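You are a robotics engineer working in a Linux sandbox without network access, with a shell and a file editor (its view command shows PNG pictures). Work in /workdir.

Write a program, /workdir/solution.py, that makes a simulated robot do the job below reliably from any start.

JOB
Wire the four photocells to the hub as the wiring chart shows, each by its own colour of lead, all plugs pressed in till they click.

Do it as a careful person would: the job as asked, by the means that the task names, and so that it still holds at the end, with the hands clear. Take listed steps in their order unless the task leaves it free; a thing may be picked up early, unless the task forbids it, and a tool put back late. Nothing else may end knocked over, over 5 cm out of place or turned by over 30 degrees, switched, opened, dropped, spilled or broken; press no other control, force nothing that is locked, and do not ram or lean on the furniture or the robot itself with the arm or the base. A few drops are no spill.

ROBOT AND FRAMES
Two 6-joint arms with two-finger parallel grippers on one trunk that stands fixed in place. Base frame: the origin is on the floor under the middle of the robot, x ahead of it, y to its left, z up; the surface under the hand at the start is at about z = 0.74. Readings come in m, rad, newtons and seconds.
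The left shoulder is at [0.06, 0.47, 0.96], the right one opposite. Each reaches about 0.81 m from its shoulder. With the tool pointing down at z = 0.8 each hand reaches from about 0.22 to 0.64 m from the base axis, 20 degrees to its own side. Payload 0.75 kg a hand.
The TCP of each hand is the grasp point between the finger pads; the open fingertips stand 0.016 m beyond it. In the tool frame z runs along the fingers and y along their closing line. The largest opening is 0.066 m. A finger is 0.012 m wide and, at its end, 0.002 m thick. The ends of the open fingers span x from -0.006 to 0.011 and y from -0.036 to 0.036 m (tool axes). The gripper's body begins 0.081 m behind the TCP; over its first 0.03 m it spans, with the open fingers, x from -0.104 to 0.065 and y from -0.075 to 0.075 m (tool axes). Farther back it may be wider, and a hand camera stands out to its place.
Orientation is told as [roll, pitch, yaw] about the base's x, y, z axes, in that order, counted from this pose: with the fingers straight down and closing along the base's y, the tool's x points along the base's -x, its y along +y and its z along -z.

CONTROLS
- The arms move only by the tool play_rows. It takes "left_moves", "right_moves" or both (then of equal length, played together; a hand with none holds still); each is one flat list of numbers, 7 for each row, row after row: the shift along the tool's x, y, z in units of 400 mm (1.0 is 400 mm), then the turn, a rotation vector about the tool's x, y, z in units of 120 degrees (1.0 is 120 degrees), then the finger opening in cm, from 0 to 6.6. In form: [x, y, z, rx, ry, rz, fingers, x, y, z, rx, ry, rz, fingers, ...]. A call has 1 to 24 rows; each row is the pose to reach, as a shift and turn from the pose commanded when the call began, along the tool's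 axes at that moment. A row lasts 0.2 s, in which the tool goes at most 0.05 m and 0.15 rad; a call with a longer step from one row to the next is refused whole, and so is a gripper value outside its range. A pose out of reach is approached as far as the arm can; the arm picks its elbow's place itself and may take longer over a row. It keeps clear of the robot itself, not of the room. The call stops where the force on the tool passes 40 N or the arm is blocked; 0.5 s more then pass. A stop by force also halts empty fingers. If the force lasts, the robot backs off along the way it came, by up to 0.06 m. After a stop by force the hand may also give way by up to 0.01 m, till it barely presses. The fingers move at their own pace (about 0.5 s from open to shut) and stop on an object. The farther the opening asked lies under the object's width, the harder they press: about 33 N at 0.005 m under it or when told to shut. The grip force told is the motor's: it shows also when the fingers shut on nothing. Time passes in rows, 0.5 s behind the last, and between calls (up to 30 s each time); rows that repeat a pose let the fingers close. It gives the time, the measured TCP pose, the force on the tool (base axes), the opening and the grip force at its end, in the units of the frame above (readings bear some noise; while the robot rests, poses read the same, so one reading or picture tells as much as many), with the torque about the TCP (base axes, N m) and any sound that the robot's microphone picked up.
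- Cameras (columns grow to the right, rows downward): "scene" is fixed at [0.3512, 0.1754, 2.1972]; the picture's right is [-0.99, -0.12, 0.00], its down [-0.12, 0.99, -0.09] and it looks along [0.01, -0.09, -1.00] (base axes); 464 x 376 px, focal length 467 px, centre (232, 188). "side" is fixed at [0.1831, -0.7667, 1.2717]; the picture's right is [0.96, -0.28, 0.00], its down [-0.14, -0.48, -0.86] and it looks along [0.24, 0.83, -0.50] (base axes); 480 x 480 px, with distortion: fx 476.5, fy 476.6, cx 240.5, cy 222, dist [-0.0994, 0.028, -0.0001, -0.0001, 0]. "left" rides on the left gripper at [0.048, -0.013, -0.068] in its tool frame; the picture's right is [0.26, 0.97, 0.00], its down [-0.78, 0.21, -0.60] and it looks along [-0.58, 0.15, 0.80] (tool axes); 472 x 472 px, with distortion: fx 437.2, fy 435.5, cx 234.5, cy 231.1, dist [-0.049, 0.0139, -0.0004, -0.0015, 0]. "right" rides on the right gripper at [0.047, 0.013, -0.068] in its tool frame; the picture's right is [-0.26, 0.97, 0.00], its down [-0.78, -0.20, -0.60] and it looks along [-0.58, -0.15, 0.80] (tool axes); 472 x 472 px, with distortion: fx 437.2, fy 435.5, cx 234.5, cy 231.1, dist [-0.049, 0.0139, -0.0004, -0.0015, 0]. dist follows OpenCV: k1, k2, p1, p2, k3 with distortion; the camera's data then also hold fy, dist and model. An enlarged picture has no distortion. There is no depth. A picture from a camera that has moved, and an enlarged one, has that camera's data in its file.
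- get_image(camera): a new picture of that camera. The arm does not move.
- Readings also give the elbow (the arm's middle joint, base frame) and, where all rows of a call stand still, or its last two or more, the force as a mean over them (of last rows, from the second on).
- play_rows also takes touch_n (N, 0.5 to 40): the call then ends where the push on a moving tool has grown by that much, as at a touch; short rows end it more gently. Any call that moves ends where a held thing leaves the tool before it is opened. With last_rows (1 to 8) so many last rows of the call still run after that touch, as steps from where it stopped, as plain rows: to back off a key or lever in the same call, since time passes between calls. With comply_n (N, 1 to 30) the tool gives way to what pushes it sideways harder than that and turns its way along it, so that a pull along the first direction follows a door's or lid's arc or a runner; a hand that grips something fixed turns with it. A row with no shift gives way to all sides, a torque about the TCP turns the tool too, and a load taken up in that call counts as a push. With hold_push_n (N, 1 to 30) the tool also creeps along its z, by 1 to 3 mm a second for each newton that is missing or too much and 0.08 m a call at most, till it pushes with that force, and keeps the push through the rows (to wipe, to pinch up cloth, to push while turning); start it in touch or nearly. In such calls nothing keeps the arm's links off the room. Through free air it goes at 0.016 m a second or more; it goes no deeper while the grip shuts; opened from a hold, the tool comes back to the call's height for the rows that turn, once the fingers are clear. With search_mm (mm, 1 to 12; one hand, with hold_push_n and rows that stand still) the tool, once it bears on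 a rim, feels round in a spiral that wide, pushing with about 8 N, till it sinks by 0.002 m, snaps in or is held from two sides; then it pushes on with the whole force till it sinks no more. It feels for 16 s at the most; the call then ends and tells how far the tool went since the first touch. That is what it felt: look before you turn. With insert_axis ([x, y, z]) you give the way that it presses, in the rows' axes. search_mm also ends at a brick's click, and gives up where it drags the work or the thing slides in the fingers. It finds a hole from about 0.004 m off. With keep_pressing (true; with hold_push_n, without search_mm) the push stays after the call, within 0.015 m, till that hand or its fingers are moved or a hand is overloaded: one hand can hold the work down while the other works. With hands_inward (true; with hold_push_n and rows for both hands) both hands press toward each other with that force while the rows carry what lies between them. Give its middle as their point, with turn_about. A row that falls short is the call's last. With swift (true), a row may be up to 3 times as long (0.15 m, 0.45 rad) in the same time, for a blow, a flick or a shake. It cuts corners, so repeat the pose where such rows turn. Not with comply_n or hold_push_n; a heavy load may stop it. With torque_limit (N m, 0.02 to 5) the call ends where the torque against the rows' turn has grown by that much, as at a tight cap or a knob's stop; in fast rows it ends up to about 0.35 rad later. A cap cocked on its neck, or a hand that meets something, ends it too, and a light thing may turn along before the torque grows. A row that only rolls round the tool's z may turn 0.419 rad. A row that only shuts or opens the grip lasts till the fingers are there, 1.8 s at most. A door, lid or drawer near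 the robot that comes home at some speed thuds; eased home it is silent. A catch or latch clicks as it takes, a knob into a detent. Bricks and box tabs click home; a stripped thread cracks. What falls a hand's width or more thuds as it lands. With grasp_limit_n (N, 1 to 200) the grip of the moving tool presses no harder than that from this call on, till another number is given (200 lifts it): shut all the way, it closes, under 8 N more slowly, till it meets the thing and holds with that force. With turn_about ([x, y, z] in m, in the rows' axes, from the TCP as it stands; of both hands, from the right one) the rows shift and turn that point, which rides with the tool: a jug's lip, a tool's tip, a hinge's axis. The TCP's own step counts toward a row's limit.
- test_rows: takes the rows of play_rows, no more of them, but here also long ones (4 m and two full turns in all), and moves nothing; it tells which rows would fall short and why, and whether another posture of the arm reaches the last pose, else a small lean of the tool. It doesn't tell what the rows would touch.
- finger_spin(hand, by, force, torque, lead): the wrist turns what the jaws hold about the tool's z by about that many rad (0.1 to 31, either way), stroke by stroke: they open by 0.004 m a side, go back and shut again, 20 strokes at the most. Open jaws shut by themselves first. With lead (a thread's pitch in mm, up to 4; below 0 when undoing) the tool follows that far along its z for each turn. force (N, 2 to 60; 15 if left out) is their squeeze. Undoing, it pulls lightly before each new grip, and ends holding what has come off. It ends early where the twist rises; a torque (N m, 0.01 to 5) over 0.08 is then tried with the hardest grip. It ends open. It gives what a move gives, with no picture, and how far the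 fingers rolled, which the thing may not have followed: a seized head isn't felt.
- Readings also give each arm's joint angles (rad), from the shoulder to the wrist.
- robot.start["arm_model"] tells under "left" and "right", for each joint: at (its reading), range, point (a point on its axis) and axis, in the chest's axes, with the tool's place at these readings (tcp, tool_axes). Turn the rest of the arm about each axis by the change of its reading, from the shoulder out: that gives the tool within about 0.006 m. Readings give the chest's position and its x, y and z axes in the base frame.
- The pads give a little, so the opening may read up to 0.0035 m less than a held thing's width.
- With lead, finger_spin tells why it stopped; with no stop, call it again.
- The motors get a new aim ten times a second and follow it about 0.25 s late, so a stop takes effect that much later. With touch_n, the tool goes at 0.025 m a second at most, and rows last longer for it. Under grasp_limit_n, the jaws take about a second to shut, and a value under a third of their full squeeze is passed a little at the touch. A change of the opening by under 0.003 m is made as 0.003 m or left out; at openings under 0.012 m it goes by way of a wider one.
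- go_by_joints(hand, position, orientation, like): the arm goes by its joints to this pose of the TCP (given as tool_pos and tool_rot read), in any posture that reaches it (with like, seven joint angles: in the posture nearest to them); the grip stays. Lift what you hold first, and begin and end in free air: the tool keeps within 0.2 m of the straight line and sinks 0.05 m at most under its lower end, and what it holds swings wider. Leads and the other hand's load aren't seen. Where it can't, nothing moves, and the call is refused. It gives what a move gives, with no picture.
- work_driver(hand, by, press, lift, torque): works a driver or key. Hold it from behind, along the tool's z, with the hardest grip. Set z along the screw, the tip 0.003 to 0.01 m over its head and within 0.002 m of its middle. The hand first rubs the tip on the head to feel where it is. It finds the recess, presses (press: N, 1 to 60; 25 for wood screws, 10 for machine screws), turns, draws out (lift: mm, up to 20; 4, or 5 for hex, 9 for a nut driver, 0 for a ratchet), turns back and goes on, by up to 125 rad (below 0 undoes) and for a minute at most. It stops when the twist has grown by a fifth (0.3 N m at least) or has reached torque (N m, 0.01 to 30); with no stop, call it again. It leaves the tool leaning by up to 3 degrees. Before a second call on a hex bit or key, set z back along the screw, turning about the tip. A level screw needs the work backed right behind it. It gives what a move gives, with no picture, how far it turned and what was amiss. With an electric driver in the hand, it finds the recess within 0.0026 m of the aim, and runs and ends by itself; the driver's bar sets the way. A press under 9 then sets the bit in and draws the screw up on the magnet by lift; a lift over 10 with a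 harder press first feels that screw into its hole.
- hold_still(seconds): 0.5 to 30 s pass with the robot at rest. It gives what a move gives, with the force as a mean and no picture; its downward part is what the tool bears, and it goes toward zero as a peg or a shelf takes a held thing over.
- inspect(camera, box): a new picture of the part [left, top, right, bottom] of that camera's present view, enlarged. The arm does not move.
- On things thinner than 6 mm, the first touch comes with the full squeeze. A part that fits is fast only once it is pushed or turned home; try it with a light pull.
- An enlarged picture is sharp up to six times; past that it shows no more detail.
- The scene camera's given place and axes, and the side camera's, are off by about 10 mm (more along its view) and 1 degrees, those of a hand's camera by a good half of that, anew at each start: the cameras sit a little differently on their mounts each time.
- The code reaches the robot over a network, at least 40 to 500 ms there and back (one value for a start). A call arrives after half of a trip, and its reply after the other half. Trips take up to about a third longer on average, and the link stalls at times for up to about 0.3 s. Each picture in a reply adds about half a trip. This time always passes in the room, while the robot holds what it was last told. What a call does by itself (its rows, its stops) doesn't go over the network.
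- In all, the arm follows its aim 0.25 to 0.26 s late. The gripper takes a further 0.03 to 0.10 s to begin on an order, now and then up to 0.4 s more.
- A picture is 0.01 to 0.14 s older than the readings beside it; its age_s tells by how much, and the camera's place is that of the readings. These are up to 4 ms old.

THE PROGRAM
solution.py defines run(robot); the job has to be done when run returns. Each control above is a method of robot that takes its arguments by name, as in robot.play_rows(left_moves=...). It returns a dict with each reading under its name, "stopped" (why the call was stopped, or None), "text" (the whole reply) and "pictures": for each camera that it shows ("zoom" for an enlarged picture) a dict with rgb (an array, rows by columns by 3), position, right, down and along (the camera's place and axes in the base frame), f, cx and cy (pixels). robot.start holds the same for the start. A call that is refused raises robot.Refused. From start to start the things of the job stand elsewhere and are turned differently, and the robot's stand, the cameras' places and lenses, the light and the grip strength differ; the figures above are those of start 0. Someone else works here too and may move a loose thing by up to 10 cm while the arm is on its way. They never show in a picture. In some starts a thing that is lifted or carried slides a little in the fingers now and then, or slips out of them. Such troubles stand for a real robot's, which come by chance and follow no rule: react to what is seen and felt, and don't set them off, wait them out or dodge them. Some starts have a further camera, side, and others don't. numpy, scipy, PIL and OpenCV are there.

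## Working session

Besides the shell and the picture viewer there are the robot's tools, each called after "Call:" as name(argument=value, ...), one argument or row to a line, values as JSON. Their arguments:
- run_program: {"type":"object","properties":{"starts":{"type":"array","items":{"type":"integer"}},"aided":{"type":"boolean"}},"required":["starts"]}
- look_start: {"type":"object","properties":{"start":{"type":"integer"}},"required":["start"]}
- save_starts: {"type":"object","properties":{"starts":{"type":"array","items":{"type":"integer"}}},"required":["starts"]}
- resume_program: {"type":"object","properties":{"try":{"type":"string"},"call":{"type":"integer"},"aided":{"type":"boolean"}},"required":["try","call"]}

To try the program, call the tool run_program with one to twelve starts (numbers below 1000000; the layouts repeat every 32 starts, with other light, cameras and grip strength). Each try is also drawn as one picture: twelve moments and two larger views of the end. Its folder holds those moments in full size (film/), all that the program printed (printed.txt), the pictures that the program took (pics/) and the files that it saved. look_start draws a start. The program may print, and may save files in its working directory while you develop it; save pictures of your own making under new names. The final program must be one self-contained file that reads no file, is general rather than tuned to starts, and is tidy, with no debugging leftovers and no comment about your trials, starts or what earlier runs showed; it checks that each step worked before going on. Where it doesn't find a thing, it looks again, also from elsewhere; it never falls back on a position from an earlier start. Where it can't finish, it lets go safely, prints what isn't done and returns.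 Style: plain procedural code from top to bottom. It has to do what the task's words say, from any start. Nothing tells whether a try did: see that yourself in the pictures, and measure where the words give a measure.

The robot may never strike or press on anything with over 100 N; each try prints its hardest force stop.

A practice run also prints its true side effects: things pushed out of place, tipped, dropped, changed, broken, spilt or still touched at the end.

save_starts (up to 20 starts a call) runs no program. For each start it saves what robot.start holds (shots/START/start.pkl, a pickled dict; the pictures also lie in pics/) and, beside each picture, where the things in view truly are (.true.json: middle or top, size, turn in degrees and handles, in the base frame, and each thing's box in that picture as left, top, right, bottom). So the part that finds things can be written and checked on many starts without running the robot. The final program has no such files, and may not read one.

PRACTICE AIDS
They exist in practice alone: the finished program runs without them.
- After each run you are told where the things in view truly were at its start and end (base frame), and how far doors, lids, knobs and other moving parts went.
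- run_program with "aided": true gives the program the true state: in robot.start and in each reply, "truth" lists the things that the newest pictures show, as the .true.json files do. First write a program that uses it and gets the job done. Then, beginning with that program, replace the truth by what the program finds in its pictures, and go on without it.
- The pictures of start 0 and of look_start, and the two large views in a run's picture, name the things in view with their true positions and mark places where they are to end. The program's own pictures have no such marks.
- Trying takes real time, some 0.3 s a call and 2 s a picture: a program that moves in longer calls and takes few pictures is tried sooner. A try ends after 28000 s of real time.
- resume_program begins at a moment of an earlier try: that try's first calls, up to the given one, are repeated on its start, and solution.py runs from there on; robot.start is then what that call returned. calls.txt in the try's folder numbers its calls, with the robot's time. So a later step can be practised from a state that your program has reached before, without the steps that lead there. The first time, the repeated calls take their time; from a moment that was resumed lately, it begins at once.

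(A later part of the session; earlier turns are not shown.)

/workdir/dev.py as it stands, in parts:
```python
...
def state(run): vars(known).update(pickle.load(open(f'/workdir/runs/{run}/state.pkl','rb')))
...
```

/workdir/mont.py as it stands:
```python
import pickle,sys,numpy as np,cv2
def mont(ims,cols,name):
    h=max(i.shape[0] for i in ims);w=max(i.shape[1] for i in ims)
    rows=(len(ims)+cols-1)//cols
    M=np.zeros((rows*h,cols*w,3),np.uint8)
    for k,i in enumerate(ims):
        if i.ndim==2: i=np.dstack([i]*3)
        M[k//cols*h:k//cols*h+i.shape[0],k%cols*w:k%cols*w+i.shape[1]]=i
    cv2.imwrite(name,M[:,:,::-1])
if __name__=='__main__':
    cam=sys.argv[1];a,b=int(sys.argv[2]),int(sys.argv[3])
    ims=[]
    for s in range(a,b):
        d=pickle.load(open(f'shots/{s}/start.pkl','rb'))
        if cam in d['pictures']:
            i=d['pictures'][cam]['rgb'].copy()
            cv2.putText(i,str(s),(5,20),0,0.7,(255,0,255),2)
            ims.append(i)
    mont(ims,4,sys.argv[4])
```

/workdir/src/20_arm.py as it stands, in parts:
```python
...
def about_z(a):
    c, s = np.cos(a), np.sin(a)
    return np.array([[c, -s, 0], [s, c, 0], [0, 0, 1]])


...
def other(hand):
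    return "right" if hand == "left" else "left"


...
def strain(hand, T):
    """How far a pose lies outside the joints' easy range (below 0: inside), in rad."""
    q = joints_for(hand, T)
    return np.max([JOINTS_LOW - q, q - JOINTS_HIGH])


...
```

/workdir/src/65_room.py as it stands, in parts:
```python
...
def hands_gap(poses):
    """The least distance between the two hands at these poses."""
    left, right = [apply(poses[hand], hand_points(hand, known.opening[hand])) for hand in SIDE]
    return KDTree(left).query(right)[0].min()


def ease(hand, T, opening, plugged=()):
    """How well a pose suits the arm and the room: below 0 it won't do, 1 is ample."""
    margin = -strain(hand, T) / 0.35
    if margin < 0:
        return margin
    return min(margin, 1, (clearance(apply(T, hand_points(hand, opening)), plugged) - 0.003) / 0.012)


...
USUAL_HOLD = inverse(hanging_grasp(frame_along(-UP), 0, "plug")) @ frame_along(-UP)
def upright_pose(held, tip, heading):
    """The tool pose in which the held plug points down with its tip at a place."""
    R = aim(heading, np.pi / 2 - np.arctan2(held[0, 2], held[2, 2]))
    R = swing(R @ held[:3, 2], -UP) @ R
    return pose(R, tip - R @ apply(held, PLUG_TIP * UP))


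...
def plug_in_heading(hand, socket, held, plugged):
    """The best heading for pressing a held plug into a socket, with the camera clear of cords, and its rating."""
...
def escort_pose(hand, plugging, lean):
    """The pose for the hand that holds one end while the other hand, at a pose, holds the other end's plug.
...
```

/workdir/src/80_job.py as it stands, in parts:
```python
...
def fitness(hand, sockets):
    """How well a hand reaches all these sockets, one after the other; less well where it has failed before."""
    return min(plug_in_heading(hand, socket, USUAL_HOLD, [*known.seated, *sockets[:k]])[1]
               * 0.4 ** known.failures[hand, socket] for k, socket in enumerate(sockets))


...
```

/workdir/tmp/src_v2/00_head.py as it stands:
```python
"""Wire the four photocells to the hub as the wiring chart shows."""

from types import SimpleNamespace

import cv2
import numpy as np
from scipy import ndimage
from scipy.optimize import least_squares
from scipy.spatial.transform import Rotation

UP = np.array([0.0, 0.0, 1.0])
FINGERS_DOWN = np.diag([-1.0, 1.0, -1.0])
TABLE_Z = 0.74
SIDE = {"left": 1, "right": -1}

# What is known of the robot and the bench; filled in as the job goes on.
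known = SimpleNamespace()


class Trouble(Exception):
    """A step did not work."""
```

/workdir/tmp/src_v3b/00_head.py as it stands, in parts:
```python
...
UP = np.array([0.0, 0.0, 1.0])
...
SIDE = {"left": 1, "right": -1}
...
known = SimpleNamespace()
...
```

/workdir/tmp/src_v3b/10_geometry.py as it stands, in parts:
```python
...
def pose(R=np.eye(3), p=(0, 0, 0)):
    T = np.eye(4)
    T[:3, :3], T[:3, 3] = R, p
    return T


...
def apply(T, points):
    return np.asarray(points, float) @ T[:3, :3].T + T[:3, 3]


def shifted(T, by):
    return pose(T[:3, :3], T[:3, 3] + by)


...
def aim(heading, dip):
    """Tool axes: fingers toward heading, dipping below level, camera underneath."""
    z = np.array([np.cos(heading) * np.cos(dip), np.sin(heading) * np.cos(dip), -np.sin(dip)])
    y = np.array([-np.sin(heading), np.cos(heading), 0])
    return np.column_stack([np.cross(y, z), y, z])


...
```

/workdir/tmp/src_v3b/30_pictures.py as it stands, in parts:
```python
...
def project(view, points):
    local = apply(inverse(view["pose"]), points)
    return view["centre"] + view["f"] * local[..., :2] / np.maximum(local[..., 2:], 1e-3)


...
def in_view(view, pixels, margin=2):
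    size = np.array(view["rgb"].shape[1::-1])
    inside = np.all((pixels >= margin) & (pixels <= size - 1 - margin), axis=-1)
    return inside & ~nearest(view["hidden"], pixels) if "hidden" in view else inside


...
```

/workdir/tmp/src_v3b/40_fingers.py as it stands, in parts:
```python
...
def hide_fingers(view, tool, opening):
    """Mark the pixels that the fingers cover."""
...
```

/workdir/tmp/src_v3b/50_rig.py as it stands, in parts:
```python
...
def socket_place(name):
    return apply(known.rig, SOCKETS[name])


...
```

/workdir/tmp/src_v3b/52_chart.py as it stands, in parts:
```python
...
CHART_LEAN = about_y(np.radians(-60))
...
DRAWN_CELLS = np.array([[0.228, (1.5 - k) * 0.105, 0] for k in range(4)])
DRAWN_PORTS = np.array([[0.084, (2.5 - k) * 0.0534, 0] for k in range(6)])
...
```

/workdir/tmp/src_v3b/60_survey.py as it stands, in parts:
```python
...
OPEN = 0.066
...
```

```bash
cd /workdir && cat > tmp/geo.py <<'E'
exec(open('dev.py').read())
state('029_start17'); rigs=pickle.load(open('tmp/rigs.pkl','rb')); chart17=known.chart.copy(); known.failures=Counter()
W={'green':('WIDE','port 1'),'blue':('PUSHER','port 6'),'red':('OUTFEED','port 3'),'yellow':('LANE','port 5')}
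def chart_of(s):
    t=json.load(open(f'shots/{s}/pics/000_scene.true.json')); t=[x for x in (t if isinstance(t,list) else t['things']) if 'chart' in x['name']][0]
    R=about_z(np.radians(t['yaw']+90)); return pose(R@CHART_LEAN,np.array([*t['centre'][:2],0.741])-R@[0.1,0,0])
places=np.r_[DRAWN_CELLS-[.02,0,0],DRAWN_PORTS+[.022,0,0]]
seen=set()
for s in range(32):
    known.rig=pose(p=rigs[s]); C=chart_of(s); known.chart=None; got=np.zeros(10,bool); known.opening={h:OPEN for h in SIDE}; worst=1
    for n,(hand,sideways) in enumerate([(hand,y) for y in (0,0.12,-0.12,0.24,-0.24) for hand in SIDE]):
        middle = apply(known.rig, [0.3, 0, 0]) if known.chart is None else apply(known.chart, [0.15, 0, 0])
        place = apply(known.rig, [-0.1, 0, 0.15]) + [0, 0.3 * (middle[1] - known.rig[1, 3]), 0]
        heading = np.arctan2(middle[1] + sideways - place[1], middle[0] - place[0])
        T=pose(aim(heading - 0.15 * SIDE[hand], 0.95), place); worst=min(worst,ease(hand,T,OPEN))
        v=dict(known.lens[hand],pose=T@known.mount[hand]); hide_fingers(v,T,OPEN)
        got|=in_view(v,project(v,apply(C,places)),10); known.chart=C
        if got[[0,1,2,3,4,6,8,9]].all(): break
    key=tuple(np.round(rigs[s][:2]/0.05*2)); out=f'{s} rig {rigs[s][:2].round(2)} views {n+1} ease {worst:.2f} '
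    if key not in seen:
        seen.add(key); known.seated={}; known.opening={'left':0.024,'right':0.024}
        for c,socks in W.items():
            r={h:fitness(h,socks) for h in SIDE}; able=[h for h in SIDE if r[h]>=min(.35,max(r.values()))]; out+=f'| {c[0]} '
            for h in able:
                hd=[plug_in_heading(h,k,USUAL_HOLD,[*known.seated,*socks[:i]])[0] for i,k in enumerate(socks)]
                P=upright_pose(USUAL_HOLD,socket_place(socks[0])+0.022*UP,hd[0]); known.held={h:USUAL_HOLD}; E=escort_pose(other(h),P,0.6)
                g=min(hands_gap({h:shifted(P,(z-P[2,3])*UP),other(h):E}) for z in (.9,.95,1,1.06)); st=max(strain(h,shifted(Q,(1.06-Q[2,3])*UP)) for Q in [upright_pose(USUAL_HOLD,socket_place(k),a) for k,a in zip(socks,hd)])
                out+=f'{h[0]}{r[h]:.2f}({np.degrees(hd[0]):.0f},{np.degrees(hd[1]):.0f})'+(f'g{g:.2f}' if g<.06 else '')+(f'st{st:.2f}' if st>-.05 else '')+' '
            known.seated.update({k:c for k in socks})
    print(out)
E
time python tmp/geo.py
```

```text
0 rig [0.4  0.08] views 2 ease 1.00 | g l0.76(-5,-70) | b l0.68(-10,-20) r0.57(25,20) | r l0.38(-25,-20) r0.68(75,30) | y l0.68(-65,-20) 
1 rig [0.35 0.03] views 2 ease 1.00 | g l0.68(-10,-20) r0.63(25,35) | b l0.68(-15,-30) r0.68(15,25) | r l0.54(-30,-25) r0.68(80,30) | y l0.67(-70,-30) 
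2 rig [0.36 0.13] views 1 ease 1.00 | g l0.76(-5,-90) | b l0.68(-10,-25) r0.42(30,25) | r l0.55(5,-15) r0.51(80,40) | y l0.68(-60,-25) 
3 rig [0.4  0.03] views 2 ease 1.00 | g l0.68(-10,-20) r0.40(30,35) | b l0.68(-15,-25) r0.68(15,20) | r r0.68(75,25) | y l0.68(-70,-25) 
4 rig [ 0.3  -0.02] views 2 ease 1.00 | g l0.73(-20,-90) r0.73(20,100) | b l0.71(-25,-100) r0.74(15,95) | r l0.20(-40,-45) | y r0.52(30,-35) 
5 rig [ 0.35 -0.02] views 2 ease 1.00 | g l0.68(-15,-25) r0.68(20,30) | b l0.68(-25,-30) r0.68(10,25) | r r0.68(75,25) | y l0.68(-75,-30) r0.49(30,-15) Traceback (most recent call last):
  File "/workdir/tmp/geo.py", line 10, in <module>
    known.rig=pose(p=rigs[s]); C=chart_of(s); known.chart=None; got=np.zeros(10,bool); known.opening={h:OPEN for h in SIDE}; worst=1
                                 ~~~~~~~~^^^
  File "/workdir/tmp/geo.py", line 5, in chart_of
    t=json.load(open(f'shots/{s}/pics/000_scene.true.json')); t=[x for x in (t if isinstance(t,list) else t['things']) if 'chart' in x['name']][0]
                                                                ~~~~~~~~~~~~~~~~~~~~~~~~~~~~~~~~~~~~~~~~~~~~~~~~~~~~~~~~~~~~~~~~~~~~~~~~~~~~~~~^^^
IndexError: list index out of range

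real	0m7.869s
user	0m7.822s
sys	0m0.112s
```

```bash
cd /workdir && ls && wc -l src/*.py && cat build.sh && cat tmp/geo.py
```

```text
at.py
build.sh
dev.py
exp
lg.py
mont.py
mp.py
pics
pr.py
pstat.py
runs
shots
solution.py
src
start0
sub.py
tb.sh
tmp
tr.sh
   25 src/00_head.py
   66 src/10_geometry.py
  219 src/20_arm.py
  168 src/30_pictures.py
   36 src/40_fingers.py
   28 src/45_cameras.py
  103 src/50_rig.py
   47 src/52_chart.py
  202 src/55_plugs.py
  122 src/60_survey.py
  157 src/65_room.py
  321 src/70_steps.py
  121 src/75_plugging.py
  183 src/80_job.py
 1798 total
#!/bin/sh
# ./build.sh            -> final solution.py from src/ (lines ending in #D are dropped)
# ./build.sh exp/x.py   -> src/ + debugging helpers + experiment
cd /workdir
if [ $# -eq 0 ]; then cat src/*.py | grep -v '#D$' > solution.py; else cat src/*.py exp/dbg.py "$@" > solution.py; fi
python -c "import ast;ast.parse(open('solution.py').read())"; wc -l solution.py
exec(open('dev.py').read())
state('029_start17'); rigs=pickle.load(open('tmp/rigs.pkl','rb')); chart17=known.chart.copy(); known.failures=Counter()
W={'green':('WIDE','port 1'),'blue':('PUSHER','port 6'),'red':('OUTFEED','port 3'),'yellow':('LANE','port 5')}
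def chart_of(s):
    t=json.load(open(f'shots/{s}/pics/000_scene.true.json')); t=[x for x in (t if isinstance(t,list) else t['things']) if 'chart' in x['name']][0]
    R=about_z(np.radians(t['yaw']+90)); return pose(R@CHART_LEAN,np.array([*t['centre'][:2],0.741])-R@[0.1,0,0])
places=np.r_[DRAWN_CELLS-[.02,0,0],DRAWN_PORTS+[.022,0,0]]
seen=set()
for s in range(32):
    known.rig=pose(p=rigs[s]); C=chart_of(s); known.chart=None; got=np.zeros(10,bool); known.opening={h:OPEN for h in SIDE}; worst=1
    for n,(hand,sideways) in enumerate([(hand,y) for y in (0,0.12,-0.12,0.24,-0.24) for hand in SIDE]):
        middle = apply(known.rig, [0.3, 0, 0]) if known.chart is None else apply(known.chart, [0.15, 0, 0])
        place = apply(known.rig, [-0.1, 0, 0.15]) + [0, 0.3 * (middle[1] - known.rig[1, 3]), 0]
        heading = np.arctan2(middle[1] + sideways - place[1], middle[0] - place[0])
        T=pose(aim(heading - 0.15 * SIDE[hand], 0.95), place); worst=min(worst,ease(hand,T,OPEN))
        v=dict(known.lens[hand],pose=T@known.mount[hand]); hide_fingers(v,T,OPEN)
        got|=in_view(v,project(v,apply(C,places)),10); known.chart=C
        if got[[0,1,2,3,4,6,8,9]].all(): break
    key=tuple(np.round(rigs[s][:2]/0.05*2)); out=f'{s} rig {rigs[s][:2].round(2)} views {n+1} ease {worst:.2f} '
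    if key not in seen:
        seen.add(key); known.seated={}; known.opening={'left':0.024,'right':0.024}
        for c,socks in W.items():
            r={h:fitness(h,socks) for h in SIDE}; able=[h for h in SIDE if r[h]>=min(.35,max(r.values()))]; out+=f'| {c[0]} '
            for h in able:
                hd=[plug_in_heading(h,k,USUAL_HOLD,[*known.seated,*socks[:i]])[0] for i,k in enumerate(socks)]
                P=upright_pose(USUAL_HOLD,socket_place(socks[0])+0.022*UP,hd[0]); known.held={h:USUAL_HOLD}; E=escort_pose(other(h),P,0.6)
                g=min(hands_gap({h:shifted(P,(z-P[2,3])*UP),other(h):E}) for z in (.9,.95,1,1.06)); st=max(strain(h,shifted(Q,(1.06-Q[2,3])*UP)) for Q in [upright_pose(USUAL_HOLD,socket_place(k),a) for k,a in zip(socks,hd)])
                out+=f'{h[0]}{r[h]:.2f}({np.degrees(hd[0]):.0f},{np.degrees(hd[1]):.0f})'+(f'g{g:.2f}' if g<.06 else '')+(f'st{st:.2f}' if st>-.05 else '')+' '
            known.seated.update({k:c for k in socks})
    print(out)
```

```bash
cd /workdir && cat src/00_head.py src/10_geometry.py src/20_arm.py
```

```text
"""Wire the four photocells to the hub as the wiring chart shows."""

from collections import Counter
from contextlib import suppress
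from types import SimpleNamespace

import cv2
import numpy as np
from scipy import ndimage
from scipy.optimize import least_squares
from scipy.spatial import KDTree
from scipy.spatial.transform import Rotation

UP = np.array([0.0, 0.0, 1.0])
FINGERS_DOWN = np.diag([-1.0, 1.0, -1.0])
TABLE_Z = 0.74
SIDE = {"left": 1, "right": -1}
COLOURS = ("red", "green", "blue", "yellow")

# What is known of the robot and the bench; filled in as the job goes on.
known = SimpleNamespace()


class Trouble(Exception):
    """A step did not work."""


# ---------------------------------------------------------------- geometry

def unit(v):
    v = np.asarray(v, float)
    return v / (np.linalg.norm(v, axis=-1, keepdims=True) + 1e-12)


def turn(vector):
    return Rotation.from_rotvec(vector).as_matrix()


def turn_of(R):
    return Rotation.from_matrix(R).as_rotvec()


def pose(R=np.eye(3), p=(0, 0, 0)):
    T = np.eye(4)
    T[:3, :3], T[:3, 3] = R, p
    return T


def inverse(T):
    return pose(T[:3, :3].T, -T[:3, :3].T @ T[:3, 3])


def apply(T, points):
    return np.asarray(points, float) @ T[:3, :3].T + T[:3, 3]


def shifted(T, by):
    return pose(T[:3, :3], T[:3, 3] + by)


def nudged(T, step):
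    """T after a shift (step[:3]) and a turn (step[3:]) in its own axes."""
    return T @ pose(turn(step[3:]), step[:3])


def frame_along(z, p=(0, 0, 0)):
    """Some frame at p with the given z axis."""
    z = unit(z)
    x = unit(np.cross(np.eye(3)[np.argmin(np.abs(z))], z))
    return pose(np.column_stack([x, np.cross(z, x), z]), p)


def swing(a, b):
    """The smallest rotation that takes direction a to direction b."""
    axis = np.cross(unit(a), unit(b))
    return turn(unit(axis) * np.arctan2(np.linalg.norm(axis), unit(a) @ unit(b)))


def angle_between(a, b):
    return np.arccos(np.clip(unit(a) @ unit(b), -1, 1))


def aim(heading, dip):
    """Tool axes: fingers toward heading, dipping below level, camera underneath."""
    z = np.array([np.cos(heading) * np.cos(dip), np.sin(heading) * np.cos(dip), -np.sin(dip)])
    y = np.array([-np.sin(heading), np.cos(heading), 0])
    return np.column_stack([np.cross(y, z), y, z])


def grid(*axes):
    return np.stack(np.meshgrid(*axes, indexing="ij"), -1).reshape(-1, len(axes))


# ---------------------------------------------------------------- the arms

UPPER_ARM, FOREARM, HAND, ELBOW_BEND = 0.30585, 0.30, 0.1997, 0.19595
JOINTS_LOW = np.array([-3.0, -1.75, 0.45, -2.85, 0.3, -2.85])
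JOINTS_HIGH = np.array([3.0, 1.17, 3.0, 2.85, 2.1, 2.85])
DEAD_BAND = np.radians([0.25, 0.52, 0.38, 0.1, 0.05, 0.15])
STIFFNESS = np.array([44, 225, 200, 42, 40, 7.0])  # N m for each rad that a joint is held off its aim


def about_z(a):
    c, s = np.cos(a), np.sin(a)
    return np.array([[c, -s, 0], [s, c, 0], [0, 0, 1]])


def about_y(a):
    c, s = np.cos(a), np.sin(a)
    return np.array([[c, 0, s], [0, 1, 0], [-s, 0, c]])


def other(hand):
    return "right" if hand == "left" else "left"


def shoulder(hand):
    return np.array([0.06, 0.47 * SIDE[hand], 0.96])


def tool_at(hand, q):
    s = -SIDE[hand]
    upper = about_z(s * q[0]) @ about_y(q[1] + ELBOW_BEND)
    fore = about_z(s * q[0]) @ about_y(q[1] + q[2])
    R = fore @ about_z(s * q[3]) @ about_y(q[4]) @ about_z(s * q[5])
    return pose(R, shoulder(hand) + UPPER_ARM * upper[:, 2] + FOREARM * fore[:, 2] + HAND * R[:, 2])


def joints_for(hand, T):
    """Joint angles for a tool pose, elbow up; the arm is stretched where the pose is too far."""
    s, wrist = -SIDE[hand], T[:3, 3] - HAND * T[:3, 2] - shoulder(hand)
    heading = np.arctan2(wrist[1], wrist[0])
    bend = np.arccos(np.clip((wrist @ wrist - UPPER_ARM ** 2 - FOREARM ** 2) / (2 * UPPER_ARM * FOREARM), -1, 1))
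    lean = (np.arctan2(np.hypot(*wrist[:2]), wrist[2])
            - np.arctan2(FOREARM * np.sin(bend), UPPER_ARM + FOREARM * np.cos(bend)))
    M = (about_z(heading) @ about_y(lean + bend)).T @ T[:3, :3]
    return np.array([s * heading, lean - ELBOW_BEND, bend + ELBOW_BEND, s * np.arctan2(M[1, 2], M[0, 2]),
                     np.arccos(np.clip(M[2, 2], -1, 1)), s * np.arctan2(M[2, 1], -M[2, 0])])


def read_tool(hand):
    R = Rotation.from_euler("xyz", known.last[hand + "_tool_rot"]).as_matrix() @ FINGERS_DOWN
    return pose(R, known.last[hand + "_tool_pos"])


def read_joints(hand):
    return np.delete(np.array(known.last[hand + "_joint angles"], float), 2)


def corrected(hand, T, q, offsets):
    """The true pose of a tool that reads T at joint readings q."""
    return tool_at(hand, q + offsets) @ inverse(tool_at(hand, q)) @ T


def tool(hand):
    return corrected(hand, read_tool(hand), read_joints(hand), known.offsets[hand])


def width(hand):
    return known.last[hand + "_width"]


def keep(reply):
    known.last = reply
    known.sounds.update(sound for sound in ("snap", "pop") if sound in str(reply.get("heard")))
    if reply.get("heard") or reply.get("stopped"): log("HEARD", reply.get("heard"), "STOP", reply.get("stopped"))  #D
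    return reply


def rest(seconds=0.5):
    return keep(known.robot.hold_still(seconds=seconds))


def play(steps, **options):
    """Play poses that are given, for each hand, in its present tool frame."""
    moves = {hand + "_moves": [float(v) for D in rows for v in (
        *D[:3, 3] / 0.4, *turn_of(D[:3, :3]) / np.radians(120), 100 * known.opening[hand])]
        for hand, rows in steps.items()}
    try:
        stopped = keep(known.robot.play_rows(**moves, **options))["stopped"]
    except known.robot.Refused as refusal:
        stopped = str(refusal)
    if stopped:
        raise Trouble(stopped)


def past_friction(hand, line):
    """Joint angles to ask for along a line: a joint that turns back must first cross its dead band."""
    start, wound, asked = known.wound[hand], known.wound[hand], [line[0]]
    for q, change in zip(line[1:], np.diff(line, axis=0)):
        wound = np.clip(wound + 4 * change, -DEAD_BAND, DEAD_BAND)
        asked.append(q + wound - start)
    known.wound[hand] = wound
    return asked


def longest_step(path):
    """The longest step of a path in metres, with turns counted by a lever of 0.3 m."""
    return max(max(np.linalg.norm(B[:3, 3] - A[:3, 3]), np.linalg.norm(turn_of(A[:3, :3].T @ B[:3, :3])) * 0.3)
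               for A, B in zip(path, path[1:]))


def slopes_of(hand, q, point=(0, 0, 0)):
    """How a point of the tool moves with each joint (3 by 6)."""
    at = apply(tool_at(hand, q), point)
    return np.column_stack([(apply(tool_at(hand, q + 1e-5 * e), point) - at) / 1e-5 for e in np.eye(6)])


def joint_line(hand, first, last, shares):
    """Joint angles at shares of the way from first to last, with the TCP going straight."""
    ends = [tool_at(hand, q)[:3, 3] for q in (first, last)]
    line = first + np.outer(shares, last - first)
    for q, goal in zip(line, ends[0] + np.outer(shares, ends[1] - ends[0])):
        for _ in range(4):
            slopes, miss = slopes_of(hand, q)[:, :3], goal - tool_at(hand, q)[:3, 3]
            q[:3] += np.linalg.solve(slopes.T @ slopes + 0.003 * np.eye(3), slopes.T @ miss)
    return line


def glide(goals, step=0.036, ramp=1, **options):
    """Take one hand or both straight to true poses, speeding up and slowing down over ramp rows."""
    ends = {hand: (joints_for(hand, read_tool(hand)), joints_for(hand, T) - known.offsets[hand])
            for hand, T in goals.items()}
    count = ramp
    while True:
        shares = np.r_[0, np.cumsum(np.convolve(np.ones(count) / count, np.ones(ramp) / ramp))]
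        lines = {hand: joint_line(hand, *ends[hand], shares) for hand in ends}
        longest = max(longest_step([tool_at(hand, q) for q in line]) for hand, line in lines.items())
        if longest <= step:
            break
        count = int(count * longest / step) + 1
        if count > 300:
            raise Trouble("no way for the arm")
    paths = {hand: [tool_at(hand, q) for q in past_friction(hand, line)] for hand, line in lines.items()}
    for first in range(0, len(shares) - 1, 24):
        play({hand: [inverse(path[first]) @ T for T in path[first + 1:first + 25]] for hand, path in paths.items()},
             **options)


def move(hand, T, step=0.036):
    glide({hand: T}, step)


def carry(hand, T):
    """Move a hand from which a lead hangs; ramps as long as one swing of it leave it hanging still."""
    glide({hand: T}, ramp=6)


def move_by(hand, shift, step=0.036):
    move(hand, shifted(tool(hand), shift), step)


def feel_toward(hand, T):
    """Move a hand toward a pose, but stop as soon as something holds it back. Tells whether it got there."""
    try:
        move_by(hand, 0.02 * unit(T[:3, 3] - tool(hand)[:3, 3]), 0.01)  # the joints' friction has to turn round first
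        glide({hand: T}, 0.02, touch_n=5)
    except Trouble:
        log("FELT", hand, tool(hand)[:3, 3], T[:3, 3], known.last[hand + "_ft_force"])  #D
        shot("felt")  #D
        return False
    return True


def settle(hand, T, within=0.0012, tries=4):
    """Correct the hand's place till it lies at T; the joints' friction holds it off."""
    for _ in range(tries):
        if np.linalg.norm(T[:3, 3] - tool(hand)[:3, 3]) < within:
            break
        move(hand, T, 0.025)
    if np.linalg.norm(T[:3, 3] - tool(hand)[:3, 3]) > 0.008:
        raise Trouble(f"the {hand} hand does not get to its place")


def strain(hand, T):
    """How far a pose lies outside the joints' easy range (below 0: inside), in rad."""
    q = joints_for(hand, T)
    return np.max([JOINTS_LOW - q, q - JOINTS_HIGH])


def set_fingers(hand, opening):
    known.opening[hand] = opening
    play({hand: [pose()]})


def bear_on(hand, point, forces, done):
    """Push a point of the tool straight down (below 0: pull it up) with one force after the other till done(force).

    The joints are springs, so each is asked past its place by its share of the load; a plain move
    of the tool would push sideways as well. Where the tool still drifts aside, it is steered back.
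    The wrist rocks a little, which keeps a pin from jamming.
    """
    start = asked = joints_for(hand, read_tool(hand))
    slopes, first = slopes_of(hand, start, point), apply(read_tool(hand), point)
    per_newton, steering = -slopes[2] / STIFFNESS, np.zeros(6)
    rocking = np.outer([1, 1, -1, -1, 1, 1, -1, -1, 0], [0, 0, 0, 0, 0, 0.03])

    def ask(line):
        play({hand: [inverse(tool_at(hand, asked)) @ tool_at(hand, q) for q in line]})
        return line[-1]

    for force in forces:
        drift = (apply(read_tool(hand), point) - first) * [1, 1, 0]
        steering[:3] -= np.linalg.pinv(slopes[:, :3]) @ unit(drift) * np.clip(np.linalg.norm(drift) - 0.0012, 0, 0.002)
        loaded = start + force * per_newton + steering
        asked = ask([*np.linspace(asked, loaded, 3)[1:], *(loaded + rocking)])
        if done(force):
            break
    ask(np.linspace(asked, joints_for(hand, read_tool(hand)), 6)[1:])
    known.wound[hand] = np.zeros(6)
```

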